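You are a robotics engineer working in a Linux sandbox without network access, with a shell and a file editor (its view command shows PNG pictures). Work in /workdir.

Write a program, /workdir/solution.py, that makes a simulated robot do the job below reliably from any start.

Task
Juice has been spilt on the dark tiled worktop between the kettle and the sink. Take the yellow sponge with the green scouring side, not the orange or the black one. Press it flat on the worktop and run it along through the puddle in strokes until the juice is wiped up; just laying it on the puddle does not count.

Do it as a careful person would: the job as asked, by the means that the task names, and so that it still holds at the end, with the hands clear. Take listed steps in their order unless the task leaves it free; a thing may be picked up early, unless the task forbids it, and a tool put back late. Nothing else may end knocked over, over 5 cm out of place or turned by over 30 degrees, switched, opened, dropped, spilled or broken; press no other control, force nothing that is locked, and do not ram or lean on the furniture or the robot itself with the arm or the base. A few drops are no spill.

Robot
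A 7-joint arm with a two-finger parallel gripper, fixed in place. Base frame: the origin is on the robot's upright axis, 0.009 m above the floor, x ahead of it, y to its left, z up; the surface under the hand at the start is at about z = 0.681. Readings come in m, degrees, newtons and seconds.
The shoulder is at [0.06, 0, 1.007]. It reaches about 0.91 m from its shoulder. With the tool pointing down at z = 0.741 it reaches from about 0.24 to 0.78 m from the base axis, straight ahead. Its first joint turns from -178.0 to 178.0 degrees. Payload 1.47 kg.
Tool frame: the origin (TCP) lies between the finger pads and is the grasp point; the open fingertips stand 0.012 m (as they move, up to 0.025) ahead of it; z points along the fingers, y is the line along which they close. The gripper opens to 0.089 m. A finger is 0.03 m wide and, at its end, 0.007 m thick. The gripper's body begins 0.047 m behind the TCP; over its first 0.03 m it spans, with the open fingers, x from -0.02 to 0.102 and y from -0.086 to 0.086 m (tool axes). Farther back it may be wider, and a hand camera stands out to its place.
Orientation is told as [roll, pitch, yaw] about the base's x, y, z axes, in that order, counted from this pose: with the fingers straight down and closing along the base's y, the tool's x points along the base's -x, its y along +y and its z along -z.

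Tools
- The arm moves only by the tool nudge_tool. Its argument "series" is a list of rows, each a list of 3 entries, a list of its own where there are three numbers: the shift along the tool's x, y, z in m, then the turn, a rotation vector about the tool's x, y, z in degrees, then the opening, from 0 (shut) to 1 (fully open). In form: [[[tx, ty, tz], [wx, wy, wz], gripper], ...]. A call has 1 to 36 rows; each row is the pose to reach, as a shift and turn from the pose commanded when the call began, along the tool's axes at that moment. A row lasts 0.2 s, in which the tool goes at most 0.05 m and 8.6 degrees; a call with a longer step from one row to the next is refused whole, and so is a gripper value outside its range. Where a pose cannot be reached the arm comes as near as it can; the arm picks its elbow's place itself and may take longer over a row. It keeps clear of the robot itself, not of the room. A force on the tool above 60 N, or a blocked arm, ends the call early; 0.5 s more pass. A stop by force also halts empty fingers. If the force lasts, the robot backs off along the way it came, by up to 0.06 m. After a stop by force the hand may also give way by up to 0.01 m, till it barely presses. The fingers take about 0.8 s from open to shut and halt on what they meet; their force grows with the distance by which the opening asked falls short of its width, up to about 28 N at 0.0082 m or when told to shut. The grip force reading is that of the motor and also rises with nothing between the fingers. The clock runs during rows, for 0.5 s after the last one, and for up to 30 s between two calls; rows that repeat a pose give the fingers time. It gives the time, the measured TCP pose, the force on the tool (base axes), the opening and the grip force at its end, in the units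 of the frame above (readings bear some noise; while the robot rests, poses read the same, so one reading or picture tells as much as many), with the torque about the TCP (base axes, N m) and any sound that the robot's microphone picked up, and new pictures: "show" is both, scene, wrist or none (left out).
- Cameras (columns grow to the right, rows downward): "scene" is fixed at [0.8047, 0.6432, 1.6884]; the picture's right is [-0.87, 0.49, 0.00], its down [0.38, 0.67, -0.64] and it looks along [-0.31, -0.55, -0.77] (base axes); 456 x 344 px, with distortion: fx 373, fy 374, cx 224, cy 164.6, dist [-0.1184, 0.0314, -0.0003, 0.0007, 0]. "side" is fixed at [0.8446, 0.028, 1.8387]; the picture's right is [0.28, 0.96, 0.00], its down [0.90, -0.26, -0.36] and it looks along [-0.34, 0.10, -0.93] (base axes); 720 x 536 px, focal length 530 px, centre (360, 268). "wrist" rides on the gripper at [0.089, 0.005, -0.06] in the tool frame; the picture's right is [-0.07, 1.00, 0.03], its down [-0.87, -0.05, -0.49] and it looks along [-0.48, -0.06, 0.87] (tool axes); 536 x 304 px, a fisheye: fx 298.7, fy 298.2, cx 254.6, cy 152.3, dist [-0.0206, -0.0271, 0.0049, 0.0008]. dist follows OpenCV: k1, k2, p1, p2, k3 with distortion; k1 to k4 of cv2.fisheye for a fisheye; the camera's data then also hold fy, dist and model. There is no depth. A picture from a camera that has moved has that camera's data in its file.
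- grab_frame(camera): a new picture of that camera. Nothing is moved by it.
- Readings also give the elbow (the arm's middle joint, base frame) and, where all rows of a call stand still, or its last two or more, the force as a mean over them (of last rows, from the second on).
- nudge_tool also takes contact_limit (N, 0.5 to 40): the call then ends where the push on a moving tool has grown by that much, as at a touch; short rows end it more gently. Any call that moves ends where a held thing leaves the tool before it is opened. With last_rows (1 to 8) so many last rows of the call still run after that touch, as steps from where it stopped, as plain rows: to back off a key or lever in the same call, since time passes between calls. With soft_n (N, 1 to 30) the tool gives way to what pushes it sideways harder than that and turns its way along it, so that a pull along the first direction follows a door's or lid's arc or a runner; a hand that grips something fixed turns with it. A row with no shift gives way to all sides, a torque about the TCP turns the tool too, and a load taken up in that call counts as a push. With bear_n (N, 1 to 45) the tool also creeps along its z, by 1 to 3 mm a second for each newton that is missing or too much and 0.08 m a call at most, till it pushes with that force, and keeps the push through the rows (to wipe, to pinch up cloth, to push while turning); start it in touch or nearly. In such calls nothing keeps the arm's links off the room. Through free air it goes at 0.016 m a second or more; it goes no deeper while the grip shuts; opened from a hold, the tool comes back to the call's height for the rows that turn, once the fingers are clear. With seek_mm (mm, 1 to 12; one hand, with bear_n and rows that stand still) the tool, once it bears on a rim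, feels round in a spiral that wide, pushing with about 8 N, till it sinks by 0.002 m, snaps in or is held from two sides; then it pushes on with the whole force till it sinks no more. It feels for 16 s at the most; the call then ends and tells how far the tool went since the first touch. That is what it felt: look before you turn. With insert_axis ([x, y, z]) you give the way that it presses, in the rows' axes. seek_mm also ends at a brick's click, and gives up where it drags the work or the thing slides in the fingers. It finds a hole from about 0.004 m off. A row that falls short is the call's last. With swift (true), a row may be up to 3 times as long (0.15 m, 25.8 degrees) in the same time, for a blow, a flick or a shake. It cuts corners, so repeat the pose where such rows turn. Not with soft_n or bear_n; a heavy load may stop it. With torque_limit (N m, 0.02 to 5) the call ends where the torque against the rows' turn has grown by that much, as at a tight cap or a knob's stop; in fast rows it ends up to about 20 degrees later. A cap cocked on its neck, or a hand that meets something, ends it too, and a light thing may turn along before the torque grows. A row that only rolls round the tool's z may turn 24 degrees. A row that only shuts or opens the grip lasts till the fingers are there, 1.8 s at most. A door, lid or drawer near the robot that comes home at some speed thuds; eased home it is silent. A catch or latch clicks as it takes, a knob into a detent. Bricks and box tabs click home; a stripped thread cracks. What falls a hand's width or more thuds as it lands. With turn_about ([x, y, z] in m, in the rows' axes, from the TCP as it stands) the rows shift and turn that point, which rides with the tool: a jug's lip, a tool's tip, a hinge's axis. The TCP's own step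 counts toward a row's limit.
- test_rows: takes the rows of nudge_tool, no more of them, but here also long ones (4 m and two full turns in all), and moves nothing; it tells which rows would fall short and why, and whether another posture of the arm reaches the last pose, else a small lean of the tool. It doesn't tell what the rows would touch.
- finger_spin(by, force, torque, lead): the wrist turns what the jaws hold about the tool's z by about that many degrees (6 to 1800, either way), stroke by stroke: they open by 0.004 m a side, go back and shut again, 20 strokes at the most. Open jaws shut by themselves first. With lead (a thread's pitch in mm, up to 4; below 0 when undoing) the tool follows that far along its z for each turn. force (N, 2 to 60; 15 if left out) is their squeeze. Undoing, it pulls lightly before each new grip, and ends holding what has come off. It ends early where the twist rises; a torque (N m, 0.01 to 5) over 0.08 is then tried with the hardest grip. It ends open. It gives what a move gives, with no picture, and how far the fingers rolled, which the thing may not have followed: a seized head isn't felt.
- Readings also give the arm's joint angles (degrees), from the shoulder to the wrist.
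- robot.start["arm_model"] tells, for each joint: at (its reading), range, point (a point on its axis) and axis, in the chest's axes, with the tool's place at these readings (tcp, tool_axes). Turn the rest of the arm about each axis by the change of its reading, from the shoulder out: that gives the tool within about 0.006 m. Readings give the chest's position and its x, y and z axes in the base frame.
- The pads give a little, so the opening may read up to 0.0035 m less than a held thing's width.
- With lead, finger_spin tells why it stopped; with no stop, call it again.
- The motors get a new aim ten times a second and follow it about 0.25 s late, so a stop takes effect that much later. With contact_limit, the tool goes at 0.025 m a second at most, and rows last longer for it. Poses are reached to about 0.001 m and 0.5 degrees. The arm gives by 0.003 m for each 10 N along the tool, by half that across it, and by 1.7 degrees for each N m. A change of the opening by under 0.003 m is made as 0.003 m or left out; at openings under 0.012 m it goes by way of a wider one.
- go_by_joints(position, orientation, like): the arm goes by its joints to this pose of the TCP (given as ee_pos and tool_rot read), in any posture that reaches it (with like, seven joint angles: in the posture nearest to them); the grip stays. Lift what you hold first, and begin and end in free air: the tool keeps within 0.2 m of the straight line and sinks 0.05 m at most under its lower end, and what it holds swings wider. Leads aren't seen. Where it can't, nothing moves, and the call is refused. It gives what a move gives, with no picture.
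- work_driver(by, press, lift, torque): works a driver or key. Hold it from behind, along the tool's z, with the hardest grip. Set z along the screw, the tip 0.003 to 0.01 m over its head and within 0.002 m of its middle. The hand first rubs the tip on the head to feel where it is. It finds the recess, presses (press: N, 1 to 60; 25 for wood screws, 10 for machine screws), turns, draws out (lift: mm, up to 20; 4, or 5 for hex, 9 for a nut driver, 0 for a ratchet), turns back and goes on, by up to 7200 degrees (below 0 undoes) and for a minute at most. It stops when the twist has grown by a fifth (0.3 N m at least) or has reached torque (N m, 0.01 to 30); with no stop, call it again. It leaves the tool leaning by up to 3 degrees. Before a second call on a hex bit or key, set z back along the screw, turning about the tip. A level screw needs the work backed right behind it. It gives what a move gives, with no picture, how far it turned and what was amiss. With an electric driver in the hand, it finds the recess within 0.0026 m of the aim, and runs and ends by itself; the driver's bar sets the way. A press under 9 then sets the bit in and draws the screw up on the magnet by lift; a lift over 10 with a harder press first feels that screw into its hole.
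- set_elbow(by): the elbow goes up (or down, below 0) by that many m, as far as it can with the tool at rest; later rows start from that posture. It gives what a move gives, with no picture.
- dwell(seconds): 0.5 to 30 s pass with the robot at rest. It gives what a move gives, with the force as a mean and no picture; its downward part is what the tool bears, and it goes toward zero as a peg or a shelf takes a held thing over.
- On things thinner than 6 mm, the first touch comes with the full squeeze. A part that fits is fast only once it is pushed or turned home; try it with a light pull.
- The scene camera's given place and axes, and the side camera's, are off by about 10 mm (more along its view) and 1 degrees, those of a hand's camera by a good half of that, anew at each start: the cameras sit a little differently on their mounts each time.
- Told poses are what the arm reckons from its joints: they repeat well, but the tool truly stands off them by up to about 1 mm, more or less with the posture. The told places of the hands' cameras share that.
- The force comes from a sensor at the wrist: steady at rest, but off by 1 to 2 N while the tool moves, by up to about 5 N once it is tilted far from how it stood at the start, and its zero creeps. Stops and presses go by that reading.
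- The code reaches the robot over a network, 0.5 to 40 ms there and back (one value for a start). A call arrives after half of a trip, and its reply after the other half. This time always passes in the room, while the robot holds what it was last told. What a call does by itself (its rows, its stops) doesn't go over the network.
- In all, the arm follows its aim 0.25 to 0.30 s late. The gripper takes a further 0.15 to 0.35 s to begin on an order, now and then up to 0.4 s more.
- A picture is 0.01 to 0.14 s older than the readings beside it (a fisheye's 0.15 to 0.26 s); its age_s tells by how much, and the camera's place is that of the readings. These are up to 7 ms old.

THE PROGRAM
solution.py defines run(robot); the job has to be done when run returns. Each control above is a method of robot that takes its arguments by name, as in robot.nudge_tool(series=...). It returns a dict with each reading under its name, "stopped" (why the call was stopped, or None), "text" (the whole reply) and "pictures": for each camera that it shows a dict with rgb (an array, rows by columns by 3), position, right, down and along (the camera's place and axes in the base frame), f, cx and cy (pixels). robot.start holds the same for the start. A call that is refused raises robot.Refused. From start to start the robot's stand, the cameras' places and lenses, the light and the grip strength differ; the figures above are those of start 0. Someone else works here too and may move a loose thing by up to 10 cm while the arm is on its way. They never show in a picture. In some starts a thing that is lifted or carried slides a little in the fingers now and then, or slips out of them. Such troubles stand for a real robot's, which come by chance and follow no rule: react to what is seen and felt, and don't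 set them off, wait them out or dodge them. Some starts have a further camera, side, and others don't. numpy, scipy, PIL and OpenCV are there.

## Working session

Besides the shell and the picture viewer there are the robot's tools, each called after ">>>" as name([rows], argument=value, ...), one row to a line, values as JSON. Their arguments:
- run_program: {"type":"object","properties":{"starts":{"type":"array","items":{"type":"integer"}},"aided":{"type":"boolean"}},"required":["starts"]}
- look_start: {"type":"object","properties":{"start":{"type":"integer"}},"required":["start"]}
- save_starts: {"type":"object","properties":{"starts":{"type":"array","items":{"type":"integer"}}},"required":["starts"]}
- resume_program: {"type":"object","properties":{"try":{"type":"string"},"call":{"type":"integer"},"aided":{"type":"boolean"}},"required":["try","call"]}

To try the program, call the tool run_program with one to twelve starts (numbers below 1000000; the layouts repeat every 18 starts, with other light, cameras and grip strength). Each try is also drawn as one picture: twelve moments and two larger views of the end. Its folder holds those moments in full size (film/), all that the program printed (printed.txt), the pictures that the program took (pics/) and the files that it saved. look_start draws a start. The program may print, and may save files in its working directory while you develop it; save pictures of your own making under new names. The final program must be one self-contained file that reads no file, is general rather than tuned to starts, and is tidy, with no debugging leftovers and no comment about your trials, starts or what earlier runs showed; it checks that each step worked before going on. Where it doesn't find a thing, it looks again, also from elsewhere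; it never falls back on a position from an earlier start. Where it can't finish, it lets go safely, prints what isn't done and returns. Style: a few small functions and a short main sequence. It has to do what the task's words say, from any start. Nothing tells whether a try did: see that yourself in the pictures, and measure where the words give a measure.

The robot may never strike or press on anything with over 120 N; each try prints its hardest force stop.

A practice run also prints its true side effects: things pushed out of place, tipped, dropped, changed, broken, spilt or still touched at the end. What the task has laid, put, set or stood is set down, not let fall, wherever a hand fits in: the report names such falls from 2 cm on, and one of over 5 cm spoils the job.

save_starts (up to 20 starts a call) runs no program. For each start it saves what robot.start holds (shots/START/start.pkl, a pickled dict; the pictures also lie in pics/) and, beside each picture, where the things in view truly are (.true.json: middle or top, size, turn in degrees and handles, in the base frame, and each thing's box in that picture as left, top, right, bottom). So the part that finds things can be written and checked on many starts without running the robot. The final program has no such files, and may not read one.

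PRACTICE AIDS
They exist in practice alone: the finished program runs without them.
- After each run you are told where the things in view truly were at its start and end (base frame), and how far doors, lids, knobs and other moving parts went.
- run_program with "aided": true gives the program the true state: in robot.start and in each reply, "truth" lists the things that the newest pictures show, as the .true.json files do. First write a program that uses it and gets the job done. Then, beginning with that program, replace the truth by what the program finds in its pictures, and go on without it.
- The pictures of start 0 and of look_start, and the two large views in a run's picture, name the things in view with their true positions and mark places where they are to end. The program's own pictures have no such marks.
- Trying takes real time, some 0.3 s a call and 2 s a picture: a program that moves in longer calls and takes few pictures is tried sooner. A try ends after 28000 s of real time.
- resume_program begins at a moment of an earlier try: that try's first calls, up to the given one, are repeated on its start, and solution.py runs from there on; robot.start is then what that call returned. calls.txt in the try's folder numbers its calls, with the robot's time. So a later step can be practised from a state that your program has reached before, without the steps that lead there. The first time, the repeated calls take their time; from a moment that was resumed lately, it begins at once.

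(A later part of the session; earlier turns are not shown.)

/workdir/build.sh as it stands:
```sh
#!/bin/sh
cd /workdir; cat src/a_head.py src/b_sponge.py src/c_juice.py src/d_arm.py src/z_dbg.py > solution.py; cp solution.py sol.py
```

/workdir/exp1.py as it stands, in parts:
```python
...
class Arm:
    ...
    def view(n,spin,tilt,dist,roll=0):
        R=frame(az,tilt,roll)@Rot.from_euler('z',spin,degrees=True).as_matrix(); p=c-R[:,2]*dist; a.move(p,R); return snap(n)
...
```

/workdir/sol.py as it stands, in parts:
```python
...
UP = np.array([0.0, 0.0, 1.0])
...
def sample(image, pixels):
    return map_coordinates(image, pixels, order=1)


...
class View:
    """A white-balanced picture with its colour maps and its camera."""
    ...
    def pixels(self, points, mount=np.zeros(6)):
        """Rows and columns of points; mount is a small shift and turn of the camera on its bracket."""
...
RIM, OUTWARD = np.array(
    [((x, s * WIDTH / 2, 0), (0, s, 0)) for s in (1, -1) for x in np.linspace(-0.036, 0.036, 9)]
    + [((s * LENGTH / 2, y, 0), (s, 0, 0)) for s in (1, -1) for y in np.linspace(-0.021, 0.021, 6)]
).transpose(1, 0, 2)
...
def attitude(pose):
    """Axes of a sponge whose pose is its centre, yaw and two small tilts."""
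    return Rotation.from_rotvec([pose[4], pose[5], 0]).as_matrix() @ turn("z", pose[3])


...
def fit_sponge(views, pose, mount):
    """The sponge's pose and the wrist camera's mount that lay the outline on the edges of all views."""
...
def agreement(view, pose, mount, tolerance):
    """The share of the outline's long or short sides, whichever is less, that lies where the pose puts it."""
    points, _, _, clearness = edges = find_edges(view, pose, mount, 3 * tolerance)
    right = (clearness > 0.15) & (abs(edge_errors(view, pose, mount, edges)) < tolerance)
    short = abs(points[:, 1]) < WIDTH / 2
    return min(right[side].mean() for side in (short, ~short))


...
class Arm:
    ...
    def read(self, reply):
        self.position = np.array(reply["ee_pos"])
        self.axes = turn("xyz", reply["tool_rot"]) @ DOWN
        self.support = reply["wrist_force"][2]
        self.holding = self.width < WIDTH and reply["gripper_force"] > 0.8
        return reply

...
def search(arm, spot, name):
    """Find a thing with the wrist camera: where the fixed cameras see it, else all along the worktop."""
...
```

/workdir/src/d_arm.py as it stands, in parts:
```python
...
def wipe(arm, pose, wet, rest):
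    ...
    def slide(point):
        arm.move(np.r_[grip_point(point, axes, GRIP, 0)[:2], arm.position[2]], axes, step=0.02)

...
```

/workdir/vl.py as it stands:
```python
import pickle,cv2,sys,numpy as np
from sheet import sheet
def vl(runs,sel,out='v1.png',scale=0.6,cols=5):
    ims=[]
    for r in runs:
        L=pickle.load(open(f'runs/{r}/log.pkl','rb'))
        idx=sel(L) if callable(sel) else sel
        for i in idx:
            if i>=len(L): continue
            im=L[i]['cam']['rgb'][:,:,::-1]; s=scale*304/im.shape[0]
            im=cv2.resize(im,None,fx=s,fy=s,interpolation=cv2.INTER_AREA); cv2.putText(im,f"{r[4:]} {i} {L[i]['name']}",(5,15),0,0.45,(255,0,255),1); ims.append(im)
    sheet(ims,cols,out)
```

```bash
cd /workdir && cat > sm.py <<'EOF'
import sys,re,glob,numpy as np
for d in sorted(sum([glob.glob(f'runs/{a}*') for a in sys.argv[1:]],[])):
    L=open(d+'/out.txt').read().split('\n'); o=[]
    def num(l):
        m=re.search(r'\] \[([^\]]*)\] (\S+) (\S+)',l); return [float(x) for x in m[1].split(',')],float(m[2]),float(m[3])
    carry=[num(l)[2] for l in L if l.startswith('bring_sponge ')]
    wipe=[num(l)[0][2] for l in L if l.startswith('wipe/slide')]
    for l in L:
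        if l.startswith('fit'): o.append('fit'+l[l.rindex('['):].replace('0.','.').replace(' ',''))
        elif l.startswith('entry'): o.append(l[6:].replace(' ',''))
        elif l.startswith('check'): o.append('chk%.2f'%float(l[6:]))
        elif l.startswith('wet'): o.append(l)
    stops=[l.split()[0]+':'+re.search(r'stopped.*',l)[0][:70] for l in L if 'stopped' in l and not l.startswith('bring_sponge/lower ')]
    print(d[5:],' '.join(o),'| carry',carry[:1]+carry[-1:],'| wipeF',wipe and (min(wipe),max(wipe)),'| short',[l.split()[0] for l in L if 'SHORT' in l and 'stopped' not in l],stops)
EOF
python sm.py 010; grep -A45 '^wet' runs/010_start15/out.txt | cut -c1-150 | head -48;  python -c "
from vl import vl
vl(['010_start0','010_start3','010_start15','010_start7'],lambda L:[8,9,13,20,len(L)-1])"
```

```text
010_start0 fit[.83,1.0,.93,.5] (65,20,10,16,0.08) chk0.83 fit[.94,.83,1.0,.58] wet 3308 (-6,0,0,20,0.0) chk1.00 fit[.89,.96,.94,.94] wet 0 | carry [4.9, 4.9] | wipeF (6.3, 9.7) | short [] []
010_start15 fit[.83,.96,.5,.83] (49,22,8,30,0.12) chk0.75 fit[1.0,1.0,1.0,.94] wet 3864 (-2,0,0,20,0.0) chk1.00 fit[.89,1.0,.89,1.0] wet 0 | carry [5.4, 5.6] | wipeF (6.5, 10.3) | short [] []
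010_start3 fit[1.0,.78,.81,.92] (-73,22,10,42,-0.44) chk0.50 fit[1.0,.83,1.0,.83] wet 3843 (2,0,0,20,0.0) chk0.92 fit[1.0,.92,.93,.92] wet 0 | carry [3.6, 3.5] | wipeF (6.9, 10.3) | short [] []
010_start7 fit[1.0,.94,.89,.83] (-65,20,2,38,-0.42) chk0.50 fit[1.0,.67,1.0,.67] wet 3788 (2,0,0,20,0.0) chk0.58 fit[1.0,.93,.89,1.0] wet 0 | carry [7.7, 6.7] | wipeF (7.1, 10.9) | short [] []
wet 3864
entry (-2, 0, 0, 20, 0.0)
wipe/grasp 73.4 b-15.0 r0.675 z0.9916 [-31, 27, 20, 86, -13, 50, 9] [-0.2, -0.2, -0.2] 0.0888 0.1  
wipe/grasp/settled_picture 74.4 b-15.0 r0.675 z0.9919 [-31, 27, 20, 86, -13, 50, 9] [0.1, -0.4, 0.0] 0.0888 0.1  
   pic 21 wrist [([0.744, -0.186, 0.908], 0.015, 163), ([0.631, -0.559, 0.907], 0.015, 145)]
check 1.0
wipe/grasp 76.3 b-15.3 r0.705 z0.9442 [-29, 35, 18, 81, -15, 47, 10] [-0.1, -0.2, -0.1] 0.0888 0.1  
wipe/grasp 77.5 b-15.1 r0.703 z0.9284 [-28, 35, 18, 82, -15, 44, 11] [0.1, 0.0, -0.1] 0.0888 0.0  
wipe/grasp 78.7 b-15.1 r0.703 z0.9285 [-29, 35, 18, 83, -15, 44, 10] [0.1, -0.3, 0.1] 0.072 0.1  
wipe/grasp 79.9 b-15.2 r0.702 z0.9332 [-29, 35, 18, 83, -15, 45, 10] [-0.2, 0.0, 2.3] 0.0552 3.2  
wipe/grasp 81.4 b-15.1 r0.701 z0.9355 [-28, 34, 18, 83, -16, 44, 10] [-0.9, -0.9, 4.4] 0.0396 7.3  
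wipe/grasp 82.1 b-15.1 r0.702 z0.9355 [-29, 34, 18, 83, -15, 45, 10] [-0.9, -0.4, 4.6] 0.0396 7.3  
wipe/press 82.8 b-15.1 r0.701 z0.9347 [-29, 34, 18, 83, -16, 44, 10] [-0.2, -0.7, 5.4] 0.04 7.1  
wipe/press 83.6 b-15.1 r0.702 z0.9337 [-28, 34, 18, 83, -16, 44, 10] [-0.9, -0.6, 5.9] 0.04 7.9  
wipe/press 84.3 b-15.1 r0.701 z0.9324 [-29, 34, 18, 84, -16, 44, 10] [-0.3, -0.7, 6.8] 0.04 7.7  
wipe/press 85.0 b-15.1 r0.702 z0.9310 [-29, 35, 18, 84, -16, 44, 10] [-0.8, -0.3, 7.8] 0.0404 7.9  
wipe/slide 86.1 b-11.5 r0.696 z0.9305 [-29, 34, 22, 86, -14, 43, 1] [0.3, -3.2, 7.5] 0.04 8.0  
wipe/slide 87.6 b-12.0 r0.599 z0.9314 [-37, 16, 26, 112, -6, 34, -5] [2.9, -0.4, 6.5] 0.04 8.5  
wipe/slide 89.2 b-11.2 r0.693 z0.9299 [-30, 34, 24, 85, -15, 44, 0] [-3.9, 0.2, 7.8] 0.0404 8.8  
wipe/slide 90.1 b-9.0 r0.692 z0.9306 [-27, 34, 23, 86, -16, 43, 4] [-1.2, -3.0, 7.0] 0.04 8.4  
wipe/slide 92.2 b-9.6 r0.552 z0.9306 [-38, 6, 28, 124, -2, 30, -6] [3.5, -0.4, 7.3] 0.04 8.1  
wipe/slide 94.1 b-8.8 r0.687 z0.9290 [-28, 33, 24, 87, -16, 44, 4] [-3.9, -0.2, 8.6] 0.0404 8.7  
wipe/slide 95.0 b-6.5 r0.693 z0.9296 [-24, 34, 23, 86, -18, 43, 8] [-1.6, -3.6, 7.8] 0.0404 8.7  
wipe/slide 97.3 b-6.6 r0.529 z0.9298 [-35, 2, 29, 129, 0, 29, -3] [3.4, -0.2, 7.9] 0.0404 8.3  
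wipe/slide 99.7 b-6.2 r0.689 z0.9282 [-25, 34, 24, 86, -18, 44, 8] [-4.3, 0.3, 9.1] 0.0404 8.9  
wipe/slide 100.6 b-4.1 r0.697 z0.9287 [-22, 35, 23, 85, -19, 44, 11] [-1.8, -3.2, 8.1] 0.0404 9.3  
wipe/slide 102.9 b-3.3 r0.527 z0.9293 [-32, 2, 29, 129, -1, 29, 2] [3.8, -0.5, 8.0] 0.0404 7.8  
wipe/slide 105.2 b-3.7 r0.692 z0.9275 [-23, 34, 25, 86, -20, 44, 12] [-4.5, 0.1, 10.1] 0.0404 9.1  
wipe/slide 106.1 b-1.7 r0.698 z0.9280 [-19, 35, 24, 84, -21, 44, 15] [-1.5, -3.7, 9.0] 0.0404 8.7  
wipe/slide 108.5 b-0.0 r0.529 z0.9281 [-29, 2, 30, 129, -4, 29, 8] [4.3, -0.3, 8.7] 0.0404 8.5  
wipe/slide 110.8 b-1.1 r0.692 z0.9267 [-20, 35, 25, 86, -21, 44, 15] [-4.5, 0.0, 10.3] 0.0404 9.6  
wipe/slide 111.7 b0.8 r0.686 z0.9272 [-18, 33, 24, 89, -22, 42, 19] [0.5, -4.2, 8.8] 0.0404 8.5  
wipe/slide 113.8 b3.2 r0.533 z0.9278 [-26, 3, 30, 128, -8, 29, 14] [4.3, -0.8, 8.9] 0.0404 8.0  
wipe/slide 116.1 b1.5 r0.679 z0.9260 [-19, 32, 26, 89, -22, 44, 19] [-3.9, 0.5, 10.3] 0.0404 9.0  
wipe/slide 118.8 b-15.4 r0.705 z0.9265 [-37, 38, 27, 82, -16, 44, -4] [0.2, 4.3, 10.2] 0.0404 9.4  
wipe 119.6 b-15.5 r0.704 z0.9286 [-37, 37, 27, 82, -16, 45, -4] [0.7, 3.0, 8.0] 0.0404 8.7  
wipe/let_go 122.0 b-15.4 r0.704 z0.9315 [-37, 37, 28, 82, -16, 44, -4] [0.2, -0.5, -0.2] 0.0888 0.1  
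wipe/let_go 122.7 b-15.8 r0.704 z0.9269 [-37, 38, 27, 82, -16, 45, -4] [0.2, -0.4, -0.1] 0.0888 0.0  
wipe/let_go 124.0 b-15.8 r0.703 z0.9668 [-36, 36, 27, 78, -15, 51, -4] [0.2, -0.3, 0.1] 0.0888 0.0  
   pic 22 wrist [([0.746, -0.187, 0.908], 0.015, 176), ([0.631, -0.559, 0.907], 0.015, 145)]
measure_sponge/look_at 125.5 b-15.7 r0.563 z1.0680 [-46, -10, 30, 129, 14, 18, -10] [0.1, -0.7, -0.3] 0.0888 0.0  
measure_sponge/look_at/settled_pic 126.6 b-15.7 r0.563 z1.0692 [-46, -10, 30, 129, 14, 18, -10] [0.3, -0.8, 0.0] 0.0888 0.2  
   pic 23 wrist [([0.746, -0.187, 0.908], 0.015, 176), ([0.631, -0.559, 0.907], 0.015, 145)]
measure_sponge/look_at 128.8 b-9.9 r0.653 z1.0078 [-34, 25, 42, 95, -68, 62, 11] [0.3, -1.7, 0.0] 0.0888 0.0  
measure_sponge/look_at/settled_pic 129.8 b-9.8 r0.653 z1.0075 [-33, 25, 42, 95, -68, 62, 11] [0.2, -0.8, -0.4] 0.0888 0.2  
   pic 24 wrist [([0.746, -0.187, 0.908], 0.015, 176)]
--
wet 0
```

View /workdir/v1.png

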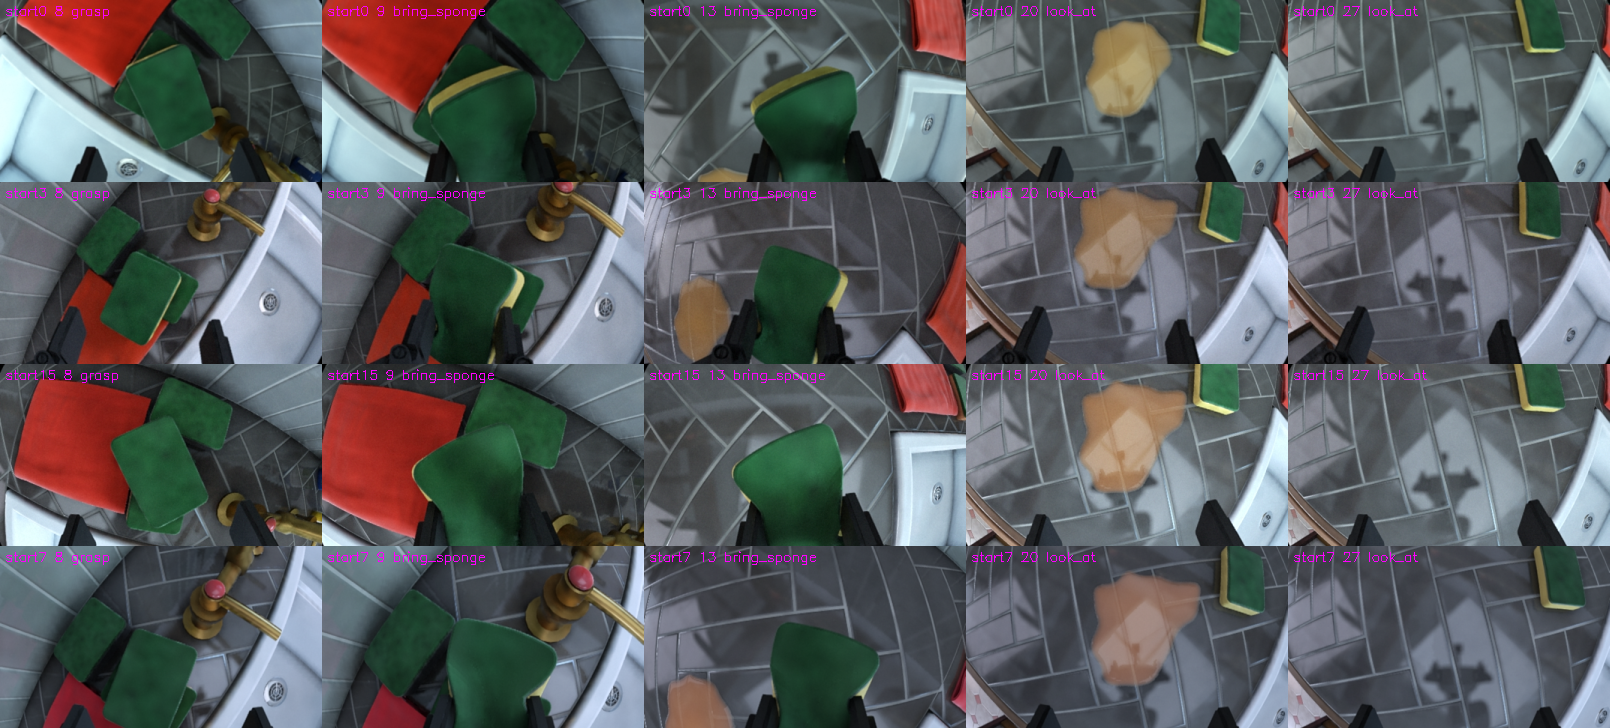

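View /workdir/runs/010_start15/film.png

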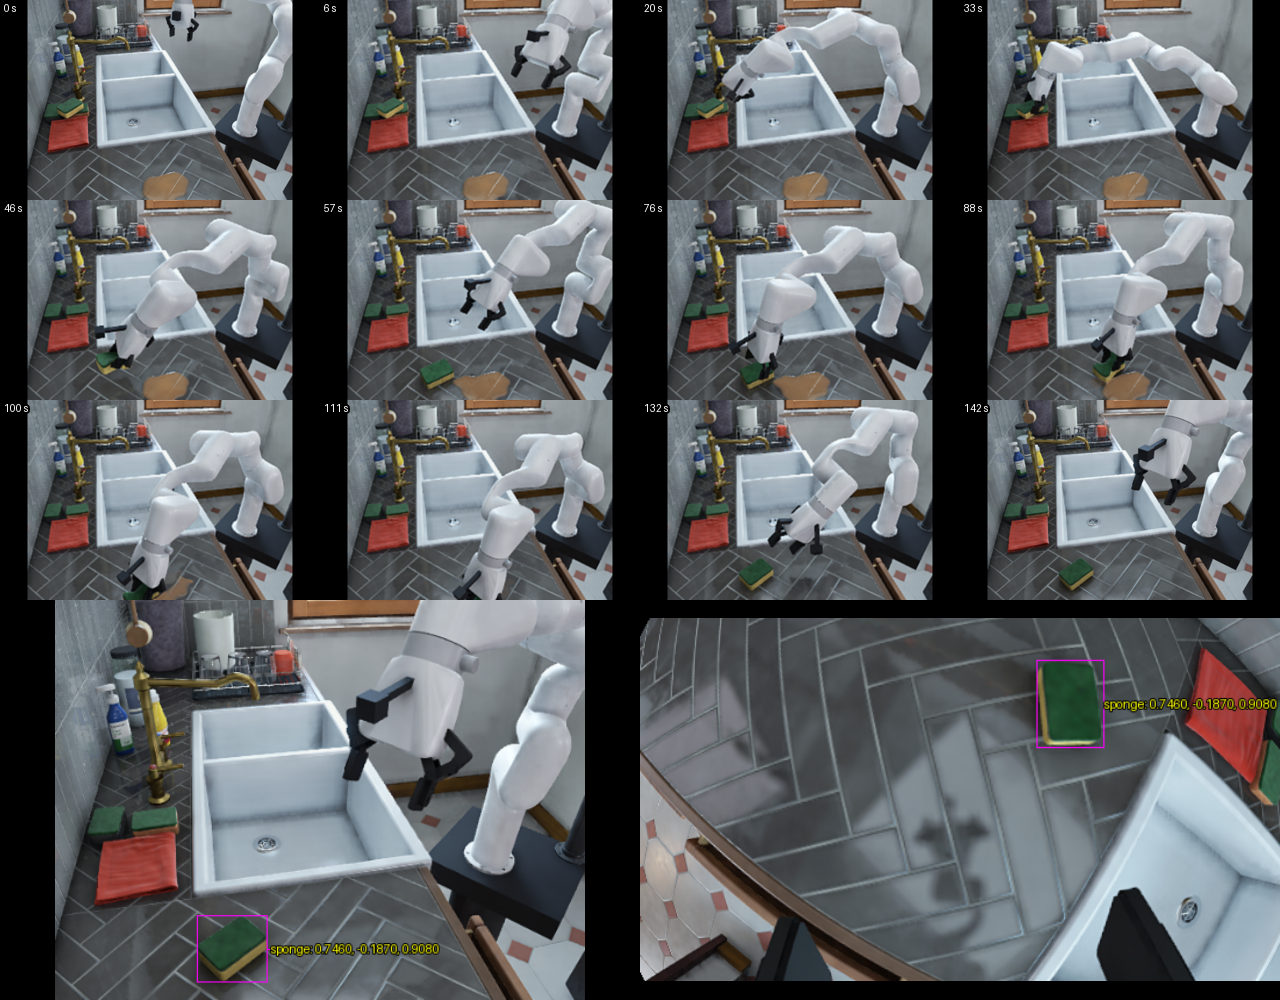

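```bash
cd /workdir && python - <<'EOF'
s=open('src/d_arm.py').read()
s=s.replace('''[:2], arm.position[2]], axes, step=0.02)''','''[:2], max(arm.position[2], lowest)], axes, step=0.02)''')
open('src/d_arm.py','w').write(s)
EOF
./build.sh
```

```text
(no output)
```

>>> run_program(starts=[1,2,5,8,9,10,11,12,13,14,17,22], aided=true)

```text
start 1: the program ran to its end; ended at 147 s after 118 calls; force stops 0; side effects: none; picture: runs/011_start1/film.png
truly, at the start (base frame, m): sponge middle [0.558, -0.653, 0.929]; tap spout middle [0.348, -0.709, 1.138], turned to -14.0 degrees (shut 0.0, open 60.0); sponge middle [0.54, -0.651, 0.897]; hot tap lever middle [0.445, -0.719, 0.961], turned to 0.0 degrees (shut 0.0, open 90.0); red dish cloth middle [0.649, -0.585, 0.886], its own corners [[0.764, -0.568, 0.884], [0.758, -0.566, 0.889], [0.645, -0.694, 0.889], [0.649, -0.695, 0.883]], 53% lying open
truly, at the end (base frame, m): sponge middle [0.689, -0.304, 0.897]
truly, parts that move: tap spout turns from 0 (shut) to 60 (open) degrees: -14 at the start, -14 to -14 on the way, -14 at the end; hot tap lever turns from 0 (shut) to 90 (open) degrees: 0 at the start, 0 to 0 on the way, 0 at the end; cold tap lever turns from 0 (shut) to 90 (open) degrees: 0 at the start, 0 to 0 on the way, 0 at the end; soap dispenser pump slides from 0 (shut) to 13 (open) mm: -0 at the start, -0 to -0 on the way, -0 at the end; china cupboard right drawer slides from 0 (shut) to 390 (open) mm: 0 at the start, 0 to 0 on the way, 0 at the end
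The juice is wiped up.

start 2: the program ran to its end; ended at 144 s after 119 calls; force stops 0; side effects: none; picture: runs/011_start2/film.png
truly, at the start (base frame, m): sponge middle [0.475, -0.694, 0.928]; tap spout middle [0.276, -0.713, 1.137], turned to -14.0 degrees (shut 0.0, open 60.0); hot tap lever middle [0.372, -0.73, 0.96], turned to 0.0 degrees (shut 0.0, open 90.0)
truly, at the end (base frame, m): sponge middle [0.651, -0.325, 0.896]
truly, parts that move: tap spout turns from 0 (shut) to 60 (open) degrees: -14 at the start, -14 to -14 on the way, -14 at the end; hot tap lever turns from 0 (shut) to 90 (open) degrees: 0 at the start, 0 to 0 on the way, 0 at the end; cold tap lever turns from 0 (shut) to 90 (open) degrees: 0 at the start, 0 to 0 on the way, 0 at the end; soap dispenser pump slides from 0 (shut) to 13 (open) mm: -0 at the start, -0 to -0 on the way, -0 at the end; china cupboard right drawer slides from 0 (shut) to 390 (open) mm: 0 at the start, 0 to 0 on the way, 0 at the end
The juice is wiped up.

start 5: the program ran to its end; ended at 150 s after 118 calls; force stops 0; side effects: none; picture: runs/011_start5/film.png
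truly, at the start (base frame, m): sponge middle [0.552, -0.637, 0.935]
truly, at the end (base frame, m): sponge middle [0.683, -0.293, 0.904]
truly, parts that move: tap spout turns from 0 (shut) to 60 (open) degrees: -14 at the start, -14 to -14 on the way, -14 at the end; hot tap lever turns from 0 (shut) to 90 (open) degrees: 0 at the start, 0 to 0 on the way, 0 at the end; cold tap lever turns from 0 (shut) to 90 (open) degrees: 0 at the start, 0 to 0 on the way, 0 at the end; soap dispenser pump slides from 0 (shut) to 13 (open) mm: -0 at the start, -0 to -0 on the way, -0 at the end; china cupboard right drawer slides from 0 (shut) to 390 (open) mm: 0 at the start, 0 to 0 on the way, 0 at the end
The juice is wiped up.

start 8: the program ran to its end; ended at 141 s after 117 calls; force stops 0; side effects: none; picture: runs/011_start8/film.png
truly, at the start (base frame, m): sponge middle [0.518, -0.666, 0.93]; tap spout middle [0.309, -0.705, 1.139], turned to -14.0 degrees (shut 0.0, open 60.0)
truly, at the end (base frame, m): sponge middle [0.685, -0.327, 0.898]
truly, parts that move: tap spout turns from 0 (shut) to 60 (open) degrees: -14 at the start, -14 to -14 on the way, -14 at the end; hot tap lever turns from 0 (shut) to 90 (open) degrees: 0 at the start, 0 to 0 on the way, 0 at the end; cold tap lever turns from 0 (shut) to 90 (open) degrees: 0 at the start, 0 to 0 on the way, 0 at the end; soap dispenser pump slides from 0 (shut) to 13 (open) mm: -0 at the start, -0 to -0 on the way, -0 at the end; china cupboard right drawer slides from 0 (shut) to 390 (open) mm: 0 at the start, 0 to 0 on the way, 0 at the end
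The juice is wiped up.

start 9: the program ran to its end; ended at 152 s after 121 calls; force stops 0; side effects: none; picture: runs/011_start9/film.png
truly, at the start (base frame, m): sponge middle [0.536, -0.618, 0.934]; tap spout middle [0.342, -0.676, 1.143], turned to -14.0 degrees (shut 0.0, open 60.0)
truly, at the end (base frame, m): sponge middle [0.703, -0.285, 0.902]
truly, parts that move: tap spout turns from 0 (shut) to 60 (open) degrees: -14 at the start, -14 to -14 on the way, -14 at the end; hot tap lever turns from 0 (shut) to 90 (open) degrees: 0 at the start, 0 to 0 on the way, 0 at the end; cold tap lever turns from 0 (shut) to 90 (open) degrees: 0 at the start, 0 to 0 on the way, 0 at the end
The juice is wiped up.

start 10: the program ran to its end; ended at 151 s after 121 calls; force stops 0; side effects: none; picture: runs/011_start10/film.png
truly, at the start (base frame, m): sponge middle [0.66, -0.532, 0.931]; tap spout middle [0.456, -0.613, 1.14], turned to -14.0 degrees (shut 0.0, open 60.0)
truly, at the end (base frame, m): sponge middle [0.774, -0.175, 0.899]
truly, parts that move: tap spout turns from 0 (shut) to 60 (open) degrees: -14 at the start, -14 to -14 on the way, -14 at the end; hot tap lever turns from 0 (shut) to 90 (open) degrees: 0 at the start, 0 to 0 on the way, 0 at the end; cold tap lever turns from 0 (shut) to 90 (open) degrees: 0 at the start, 0 to 0 on the way, 0 at the end; soap dispenser pump slides from 0 (shut) to 13 (open) mm: -0 at the start, -0 to -0 on the way, -0 at the end; china cupboard right drawer slides from 0 (shut) to 390 (open) mm: 58.9 at the start, 58.9 to 58.9 on the way, 58.9 at the end
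The juice is wiped up.

start 11: the program ran to its end; ended at 149 s after 121 calls; force stops 0; side effects: none; picture: runs/011_start11/film.png
truly, at the start (base frame, m): sponge middle [0.526, -0.653, 0.941]; tap spout middle [0.312, -0.701, 1.151], turned to -14.0 degrees (shut 0.0, open 60.0); cold tap lever middle [0.28, -0.829, 0.973], turned to 0.0 degrees (shut 0.0, open 90.0); hot tap lever middle [0.408, -0.717, 0.973], turned to 0.0 degrees (shut 0.0, open 90.0); dish brush middle [0.306, -0.83, 1.338], turned 131.0 degrees; washing-up liquid middle [0.199, -0.92, 0.978], turned -123.0 degrees
truly, at the end (base frame, m): sponge middle [0.681, -0.32, 0.91]
truly, parts that move: tap spout turns from 0 (shut) to 60 (open) degrees: -14 at the start, -14 to -14 on the way, -14 at the end; cold tap lever turns from 0 (shut) to 90 (open) degrees: 0 at the start, 0 to 0 on the way, 0 at the end; hot tap lever turns from 0 (shut) to 90 (open) degrees: 0 at the start, 0 to 0 on the way, 0 at the end; soap dispenser pump slides from 0 (shut) to 13 (open) mm: -0 at the start, -0 to -0 on the way, -0 at the end; china cupboard right drawer slides from 0 (shut) to 390 (open) mm: 0 at the start, 0 to 0 on the way, 0 at the end
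The juice is wiped up.

start 12: the program ran to its end; ended at 147 s after 119 calls; force stops 0; side effects: none; picture: runs/011_start12/film.png
truly, at the start (base frame, m): sponge middle [0.611, -0.598, 0.939]; teaspoon middle [0.502, 0.027, 0.741], turned -40.0 degrees; teaspoon middle [0.533, 0.066, 0.741], turned -40.0 degrees; teaspoon middle [0.564, 0.106, 0.741], turned -40.0 degrees; china cupboard right drawer middle [0.636, 0.113, 0.763], slid to 0.0749 (shut 0.0, open 0.39); teaspoon middle [0.595, 0.145, 0.741], turned -38.0 degrees
truly, at the end (base frame, m): sponge middle [0.729, -0.218, 0.908]
truly, parts that move: china cupboard right drawer slides from 0 (shut) to 390 (open) mm: 74.9 at the start, 74.9 to 74.9 on the way, 74.9 at the end; tap spout turns from 0 (shut) to 60 (open) degrees: -14 at the start, -14 to -14 on the way, -14 at the end; hot tap lever turns from 0 (shut) to 90 (open) degrees: 0 at the start, 0 to 0 on the way, 0 at the end; cold tap lever turns from 0 (shut) to 90 (open) degrees: 0 at the start, 0 to 0 on the way, 0 at the end; soap dispenser pump slides from 0 (shut) to 13 (open) mm: -0 at the start, -0 to -0 on the way, -0 at the end
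The juice is wiped up.

start 13: the program ran to its end; ended at 153 s after 123 calls; force stops 0; side effects: none; picture: runs/011_start13/film.png
truly, at the start (base frame, m): sponge middle [0.587, -0.621, 0.947]; teaspoon middle [0.531, 0.012, 0.749], turned -45.0 degrees
truly, at the end (base frame, m): sponge middle [0.739, -0.234, 0.916]
truly, parts that move: tap spout turns from 0 (shut) to 60 (open) degrees: -14 at the start, -14 to -14 on the way, -14 at the end; hot tap lever turns from 0 (shut) to 90 (open) degrees: 0 at the start, 0 to 0 on the way, 0 at the end; cold tap lever turns from 0 (shut) to 90 (open) degrees: 0 at the start, 0 to 0 on the way, 0 at the end; soap dispenser pump slides from 0 (shut) to 13 (open) mm: -0 at the start, -0 to -0 on the way, -0 at the end; china cupboard right drawer slides from 0 (shut) to 390 (open) mm: 66.4 at the start, 66.4 to 66.4 on the way, 66.4 at the end
The juice is wiped up.

start 14: the program ran to its end; ended at 143 s after 117 calls; force stops 0; side effects: none; picture: runs/011_start14/film.png
truly, at the start (base frame, m): sponge middle [0.552, -0.639, 0.938]; tap spout middle [0.371, -0.682, 1.147], turned to -14.0 degrees (shut 0.0, open 60.0); hot tap lever middle [0.468, -0.689, 0.97], turned to 0.0 degrees (shut 0.0, open 90.0); sponge middle [0.561, -0.619, 0.906]; red dish cloth middle [0.669, -0.55, 0.895], its own corners [[0.783, -0.53, 0.893], [0.777, -0.528, 0.898], [0.668, -0.659, 0.898], [0.672, -0.66, 0.893]], 53% lying open; cold tap lever middle [0.351, -0.812, 0.97], turned to 0.0 degrees (shut 0.0, open 90.0)
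truly, at the end (base frame, m): sponge middle [0.697, -0.261, 0.907]
truly, parts that move: tap spout turns from 0 (shut) to 60 (open) degrees: -14 at the start, -14 to -14 on the way, -14 at the end; hot tap lever turns from 0 (shut) to 90 (open) degrees: 0 at the start, 0 to 0 on the way, 0 at the end; cold tap lever turns from 0 (shut) to 90 (open) degrees: 0 at the start, 0 to 0 on the way, 0 at the end; soap dispenser pump slides from 0 (shut) to 13 (open) mm: -0 at the start, -0 to -0 on the way, -0 at the end
The juice is wiped up.

start 17: the program ran to its end; ended at 141 s after 117 calls; force stops 0; side effects: none; picture: runs/011_start17/film.png
truly, at the start (base frame, m): sponge middle [0.559, -0.607, 0.933]
truly, at the end (base frame, m): sponge middle [0.703, -0.256, 0.902]
truly, parts that move: tap spout turns from 0 (shut) to 60 (open) degrees: -14 at the start, -14 to -14 on the way, -14 at the end; hot tap lever turns from 0 (shut) to 90 (open) degrees: 0 at the start, 0 to 0 on the way, 0 at the end; cold tap lever turns from 0 (shut) to 90 (open) degrees: 0 at the start, 0 to 0 on the way, 0 at the end; china cupboard right drawer slides from 0 (shut) to 390 (open) mm: 53.6 at the start, 53.6 to 53.6 on the way, 53.6 at the end
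The juice is wiped up.

start 22: the program ran to its end; ended at 153 s after 118 calls; force stops 0; side effects: none; picture: runs/011_start22/film.png
truly, at the start (base frame, m): sponge middle [0.472, -0.725, 0.929]; tap spout middle [0.277, -0.747, 1.139], turned to -14.0 degrees (shut 0.0, open 60.0); hot tap lever middle [0.373, -0.765, 0.961], turned to 0.0 degrees (shut 0.0, open 90.0); sponge middle [0.473, -0.706, 0.897]; red dish cloth middle [0.588, -0.65, 0.887], its own corners [[0.704, -0.644, 0.884], [0.698, -0.641, 0.89], [0.574, -0.759, 0.89], [0.578, -0.76, 0.884]], 53% lying open
truly, at the end (base frame, m): sponge middle [0.652, -0.373, 0.898]
truly, parts that move: tap spout turns from 0 (shut) to 60 (open) degrees: -14 at the start, -14 to -14 on the way, -14 at the end; hot tap lever turns from 0 (shut) to 90 (open) degrees: 0 at the start, 0 to 0 on the way, 0 at the end; cold tap lever turns from 0 (shut) to 90 (open) degrees: 0 at the start, 0 to 0 on the way, 0 at the end; soap dispenser pump slides from 0 (shut) to 13 (open) mm: -0 at the start, -0 to -0 on the way, -0 at the end; china cupboard right drawer slides from 0 (shut) to 390 (open) mm: 0 at the start, 0 to 0 on the way, 0 at the end
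The juice is wiped up.
```

```bash
cd /workdir; python sm.py 011; cat > orange.py <<'EOF'
import pickle,glob,sys,numpy as np
for d in sorted(sum([glob.glob(f'runs/{a}*') for a in sys.argv[1:]],[])):
    L=pickle.load(open(d+'/log.pkl','rb')); t0=sorted(L[7]['truth'],key=lambda t:-t[0][2]); y=np.array(t0[0][0]); o=min(t0[1:],key=lambda t:np.linalg.norm(np.array(t[0])-y))
    last=o
    for e in L[9:]:
        for t in e['truth']:
            if np.linalg.norm(np.array(t[0])-o[0])<0.03 and t[0][2]<o[0][2]+0.01: last=t
    held=[max(e['truth'],key=lambda t:t[0][2])[1] for e in L if e['name']=='bring_sponge' and e['truth']]
    print(d[5:],'orange moved %.0f mm %d deg'%(1000*np.linalg.norm(np.array(last[0])-o[0]),(last[2]-o[2]+90)%180-90),'held top',held)
EOF
python orange.py 010 011; python -c "
from vl import vl
import glob
R=[d[5:] for d in sorted(glob.glob('runs/011*'))]
vl(R,lambda L:[13,len(L)-1],cols=6,scale=0.5)"
```

```text
011_start1 fit[.78,.5,.89,.83] (4,2,0,30,0.02) chk0.78 fit[.94,1.0,.96,1.0] wet 3868 (-1,0,0,20,0.0) chk1.00 fit[.94,1.0,.83,.92] wet 0 | carry [8.8, 8.7] | wipeF (6.1, 10.6) | short [] []
011_start10 fit[.83,.67,1.0,.78] (-9,2,0,26,-0.05) chk0.83 fit[.94,.96,.94,.67] wet 3841 (0,0,0,20,0.0) chk1.00 fit[.89,.75,.61,1.0] wet 0 | carry [8.5, 8.7] | wipeF (7.0, 10.8) | short [] []
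011_start11 fit[.94,.33,.89,.83] (1,0,0,26,0.01) chk0.72 fit[1.0,.96,.96,.92] wet 3889 (0,0,0,20,0.0) chk1.00 fit[1.0,1.0,.78,1.0] wet 0 | carry [9.4, 9.0] | wipeF (6.6, 10.7) | short [] []
011_start12 fit[.72,.75,.78,.89] (3,2,0,28,0.01) chk0.72 fit[.94,.75,1.0,.92] wet 3912 (0,0,0,20,0.0) chk1.00 fit[1.0,1.0,.89,1.0] wet 0 | carry [8.2, 7.5] | wipeF (6.2, 10.5) | short [] []
011_start13 fit[.78,1.0,1.0,.83] (-17,2,0,30,-0.13) chk0.83 fit[1.0,.75,.94,1.0] wet 3872 (1,0,0,20,0.0) chk1.00 fit[1.0,1.0,.94,.92] wet 0 | carry [7.5, 7.7] | wipeF (6.2, 10.1) | short [] []
011_start14 fit[.72,.33,.89,.58] (12,6,2,26,0.02) chk0.94 fit[1.0,.75,1.0,.89] wet 3769 (-1,0,0,20,0.0) chk1.00 fit[1.0,1.0,.72,1.0] wet 0 | carry [7.5, 7.8] | wipeF (6.6, 10.9) | short [] []
011_start17 fit[.89,.96,.82,.89] (27,10,4,22,0.05) chk0.83 fit[.94,1.0,1.0,.83] wet 3824 (-4,0,0,20,0.0) chk1.00 fit[1.0,1.0,.96,1.0] wet 0 | carry [7.6, 8.1] | wipeF (6.4, 9.4) | short [] []
011_start2 fit[.67,1.0,.58,.83] (54,22,8,26,0.12) chk0.89 fit[1.0,1.0,1.0,1.0] wet 3887 (-5,0,0,20,0.0) chk1.00 fit[1.0,1.0,.89,1.0] wet 0 | carry [4.1, 4.1] | wipeF (6.8, 10.2) | short [] []
011_start22 fit[.83,.75,.89,.75] (-6,0,0,34,-0.05) chk0.75 fit[.94,.92,1.0,.94] wet 3904 (0,0,0,20,0.0) chk1.00 fit[1.0,1.0,.72,.94] wet 0 | carry [8.5, 7.7] | wipeF (7.6, 10.9) | short [] []
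011_start5 fit[1.0,1.0,.81,.92] (66,22,14,24,0.12) chk0.83 fit[1.0,1.0,1.0,.92] wet 3912 (-2,0,0,20,0.0) chk1.00 fit[1.0,.92,.83,1.0] wet 0 | carry [3.0, 2.6] | wipeF (6.5, 10.8) | short [] []
011_start8 fit[.83,.67,.78,.89] (-4,0,0,26,-0.03) chk0.83 fit[.94,.92,1.0,.75] wet 3770 (-1,0,0,20,0.0) chk1.00 fit[1.0,1.0,1.0,1.0] wet 0 | carry [8.1, 8.4] | wipeF (6.7, 9.3) | short [] []
011_start9 fit[.96,1.0,.78,1.0] (-53,10,2,26,-0.27) chk0.83 fit[1.0,1.0,1.0,.67] wet 3809 (3,0,0,20,0.0) chk1.00 fit[1.0,1.0,.89,1.0] wet 0 | carry [7.7, 7.6] | wipeF (6.3, 10.0) | short [] []
010_start0 orange moved 2 mm -2 deg held top [0.022, 0.021, 0.022, 0.021, 0.021]
010_start15 orange moved 3 mm -2 deg held top [0.022, 0.022, 0.022, 0.023, 0.022]
010_start3 orange moved 7 mm 6 deg held top [0.025, 0.026, 0.025, 0.026, 0.025]
010_start7 orange moved 4 mm 6 deg held top [0.02, 0.02, 0.021, 0.021, 0.02]
011_start1 orange moved 1 mm -1 deg held top [0.018, 0.018, 0.018, 0.018, 0.017]
011_start10 orange moved 0 mm 1 deg held top [0.019, 0.019, 0.019, 0.019, 0.018]
011_start11 orange moved 0 mm 0 deg held top [0.018, 0.018, 0.017, 0.017, 0.018]
011_start12 orange moved 0 mm -1 deg held top [0.018, 0.019, 0.019, 0.019, 0.02]
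011_start13 orange moved 0 mm 0 deg held top [0.018, 0.019, 0.019, 0.019, 0.019]
011_start14 orange moved 2 mm -1 deg held top [0.019, 0.019, 0.019, 0.018, 0.019]
011_start17 orange moved 1 mm -2 deg held top [0.018, 0.018, 0.018, 0.018, 0.018]
011_start2 orange moved 3 mm -2 deg held top [0.024, 0.023, 0.024, 0.024, 0.024]
011_start22 orange moved 0 mm 0 deg held top [0.018, 0.019, 0.018, 0.019, 0.019]
011_start5 orange moved 3 mm -4 deg held top [0.022, 0.023, 0.022, 0.023, 0.023]
011_start8 orange moved 0 mm -1 deg held top [0.018, 0.019, 0.018, 0.018, 0.018]
011_start9 orange moved 1 mm 4 deg held top [0.019, 0.019, 0.018, 0.019, 0.019]
```

View /workdir/v1.png

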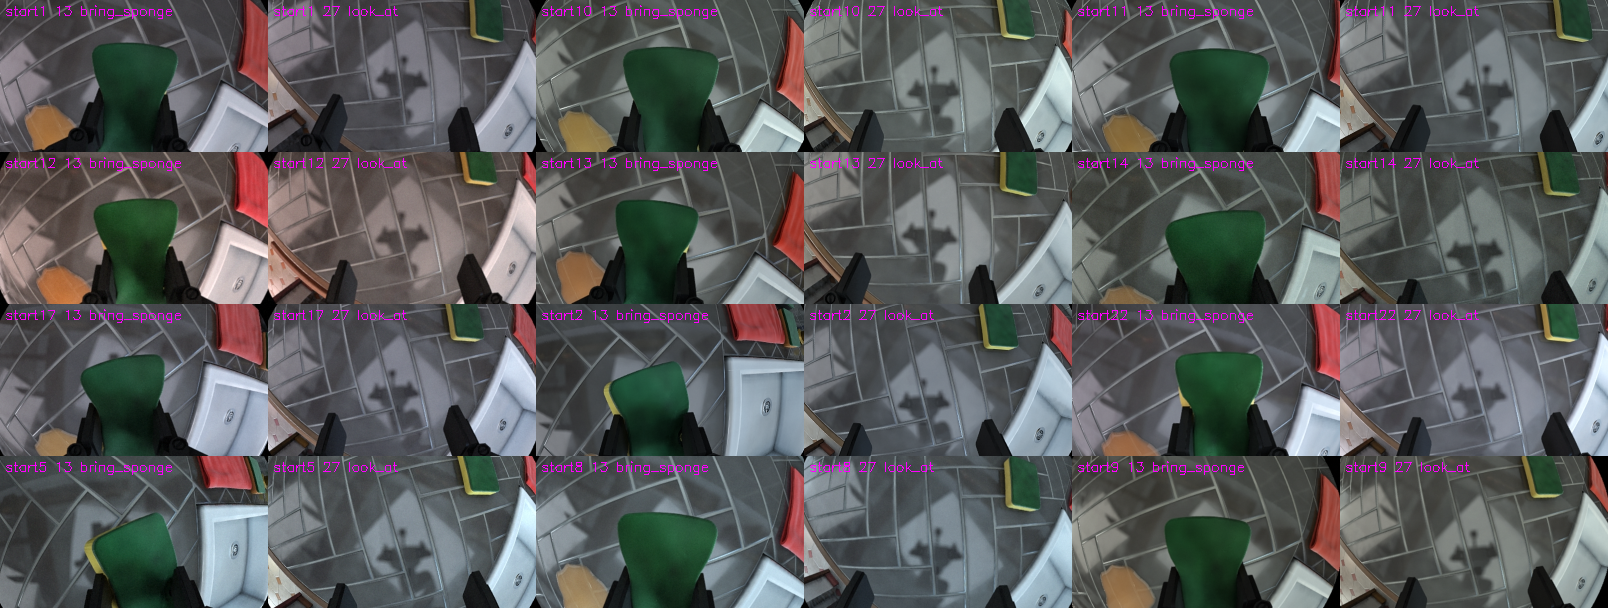

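>>> save_starts(starts=[1001,2002,3003,4004,5005,6006,7007,8008,9009,10010,110011,120012,130013,140014,150015,160016,170017,180018,190019,200020])

```text
shots/1001: start.pkl, pics/000_scene.true.json, pics/000_wrist.true.json, pics/000_side.true.json
shots/2002: start.pkl, pics/000_scene.true.json, pics/000_wrist.true.json, pics/000_side.true.json
shots/3003: start.pkl, pics/000_scene.true.json, pics/000_wrist.true.json, pics/000_side.true.json
shots/4004: start.pkl, pics/000_scene.true.json, pics/000_wrist.true.json, pics/000_side.true.json
shots/5005: start.pkl, pics/000_scene.true.json, pics/000_wrist.true.json, pics/000_side.true.json
shots/6006: start.pkl, pics/000_scene.true.json, pics/000_wrist.true.json, pics/000_side.true.json
shots/7007: start.pkl, pics/000_scene.true.json, pics/000_wrist.true.json, pics/000_side.true.json
shots/8008: start.pkl, pics/000_scene.true.json, pics/000_wrist.true.json, pics/000_side.true.json
shots/9009: start.pkl, pics/000_scene.true.json, pics/000_wrist.true.json, pics/000_side.true.json
shots/10010: start.pkl, pics/000_scene.true.json, pics/000_wrist.true.json, pics/000_side.true.json
shots/110011: start.pkl, pics/000_scene.true.json, pics/000_wrist.true.json, pics/000_side.true.json
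shots/120012: start.pkl, pics/000_scene.true.json, pics/000_wrist.true.json, pics/000_side.true.json
shots/130013: start.pkl, pics/000_scene.true.json, pics/000_wrist.true.json, pics/000_side.true.json
shots/140014: start.pkl, pics/000_scene.true.json, pics/000_wrist.true.json, pics/000_side.true.json
shots/150015: start.pkl, pics/000_scene.true.json, pics/000_wrist.true.json, pics/000_side.true.json
shots/160016: start.pkl, pics/000_scene.true.json, pics/000_wrist.true.json, pics/000_side.true.json
shots/170017: start.pkl, pics/000_scene.true.json, pics/000_wrist.true.json, pics/000_side.true.json
shots/180018: start.pkl, pics/000_scene.true.json, pics/000_wrist.true.json, pics/000_side.true.json
shots/190019: start.pkl, pics/000_scene.true.json, pics/000_wrist.true.json, pics/000_side.true.json
shots/200020: start.pkl, pics/000_scene.true.json, pics/000_wrist.true.json, pics/000_side.true.json
```

```bash
cd /workdir && cat > t8.py <<'EOF'
from sol import *
import pickle,glob,time
np.set_printoptions(suppress=True,precision=2,linewidth=200)
def flank(view,pose,mount):
    ax=attitude(pose); eye=(view.origin-pose[:3])@ax-RIM; f=(eye*OUTWARD).sum(1)/np.linalg.norm(eye,axis=1)>0.25
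    if not f.any(): return np.nan
    px=view.pixels(pose[:3]+(RIM[f]-0.003*UP)@ax.T,mount); r,g,b=[sample(c,px) for c in view.rgb]
    ok=r>g*0.9
    return np.median(((g-b)/(r-b))[ok]) if ok.sum()>2 else np.nan, np.median((g/r)[ok]) if ok.sum()>2 else np.nan
for d in sorted(glob.glob('runs/010*')+glob.glob('runs/011*')):
    L=pickle.load(open(d+'/log.pkl','rb')); V=[View(L[i]['cam']) for i in (4,5,6,7)]
    t0=sorted(L[7]['truth'],key=lambda t:-t[0][2]); y=t0[0]; o=min(t0[1:],key=lambda t:np.linalg.norm(np.array(t[0])-y[0]))
    m=L[8]['mount']; pose,m=fit_sponge(V,np.r_[y[0],y[2],0,0],m)
    op=np.r_[o[0],o[2],0,0]
    # orange alone, seen from the rest spot / survey
    print(d[5:],'err',(pose[:3]-y[0])*1000,'tilt',np.degrees(pose[4:]),'ag2 %.2f ag3 %.2f'%tuple(min(agreement(v,pose,m,t) for v in V) for t in (2,3)),'Y',np.array([flank(v,pose,m) for v in V[:2]]).T.ravel(),'O',np.array([flank(v,op,m) for v in V[:2]]).T.ravel())
EOF
python t8.py
```

```text
010_start0 err [-0.01 -0.24  0.6 ] tilt [1.05 0.04] ag2 0.58 ag3 0.67 Y [0.78 0.72 0.88 0.83] O [0.46 0.33 0.72 0.5 ]Traceback (most recent call last):
  File "/workdir/t8.py", line 16, in <module>
    print(d[5:],'err',(pose[:3]-y[0])*1000,'tilt',np.degrees(pose[4:]),'ag2 %.2f ag3 %.2f'%tuple(min(agreement(v,pose,m,t) for v in V) for t in (2,3)),'Y',np.array([flank(v,pose,m) for v in V[:2]]).T.ravel(),'O',np.array([flank(v,op,m) for v in V[:2]]).T.ravel())
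                                                                                                                                                           ~~~~~~~~^^^^^^^^^^^^^^^^^^^^^^^^^^^^^^^^^^
ValueError: setting an array element with a sequence. The requested array has an inhomogeneous shape after 1 dimensions. The detected shape was (2,) + inhomogeneous part.
```

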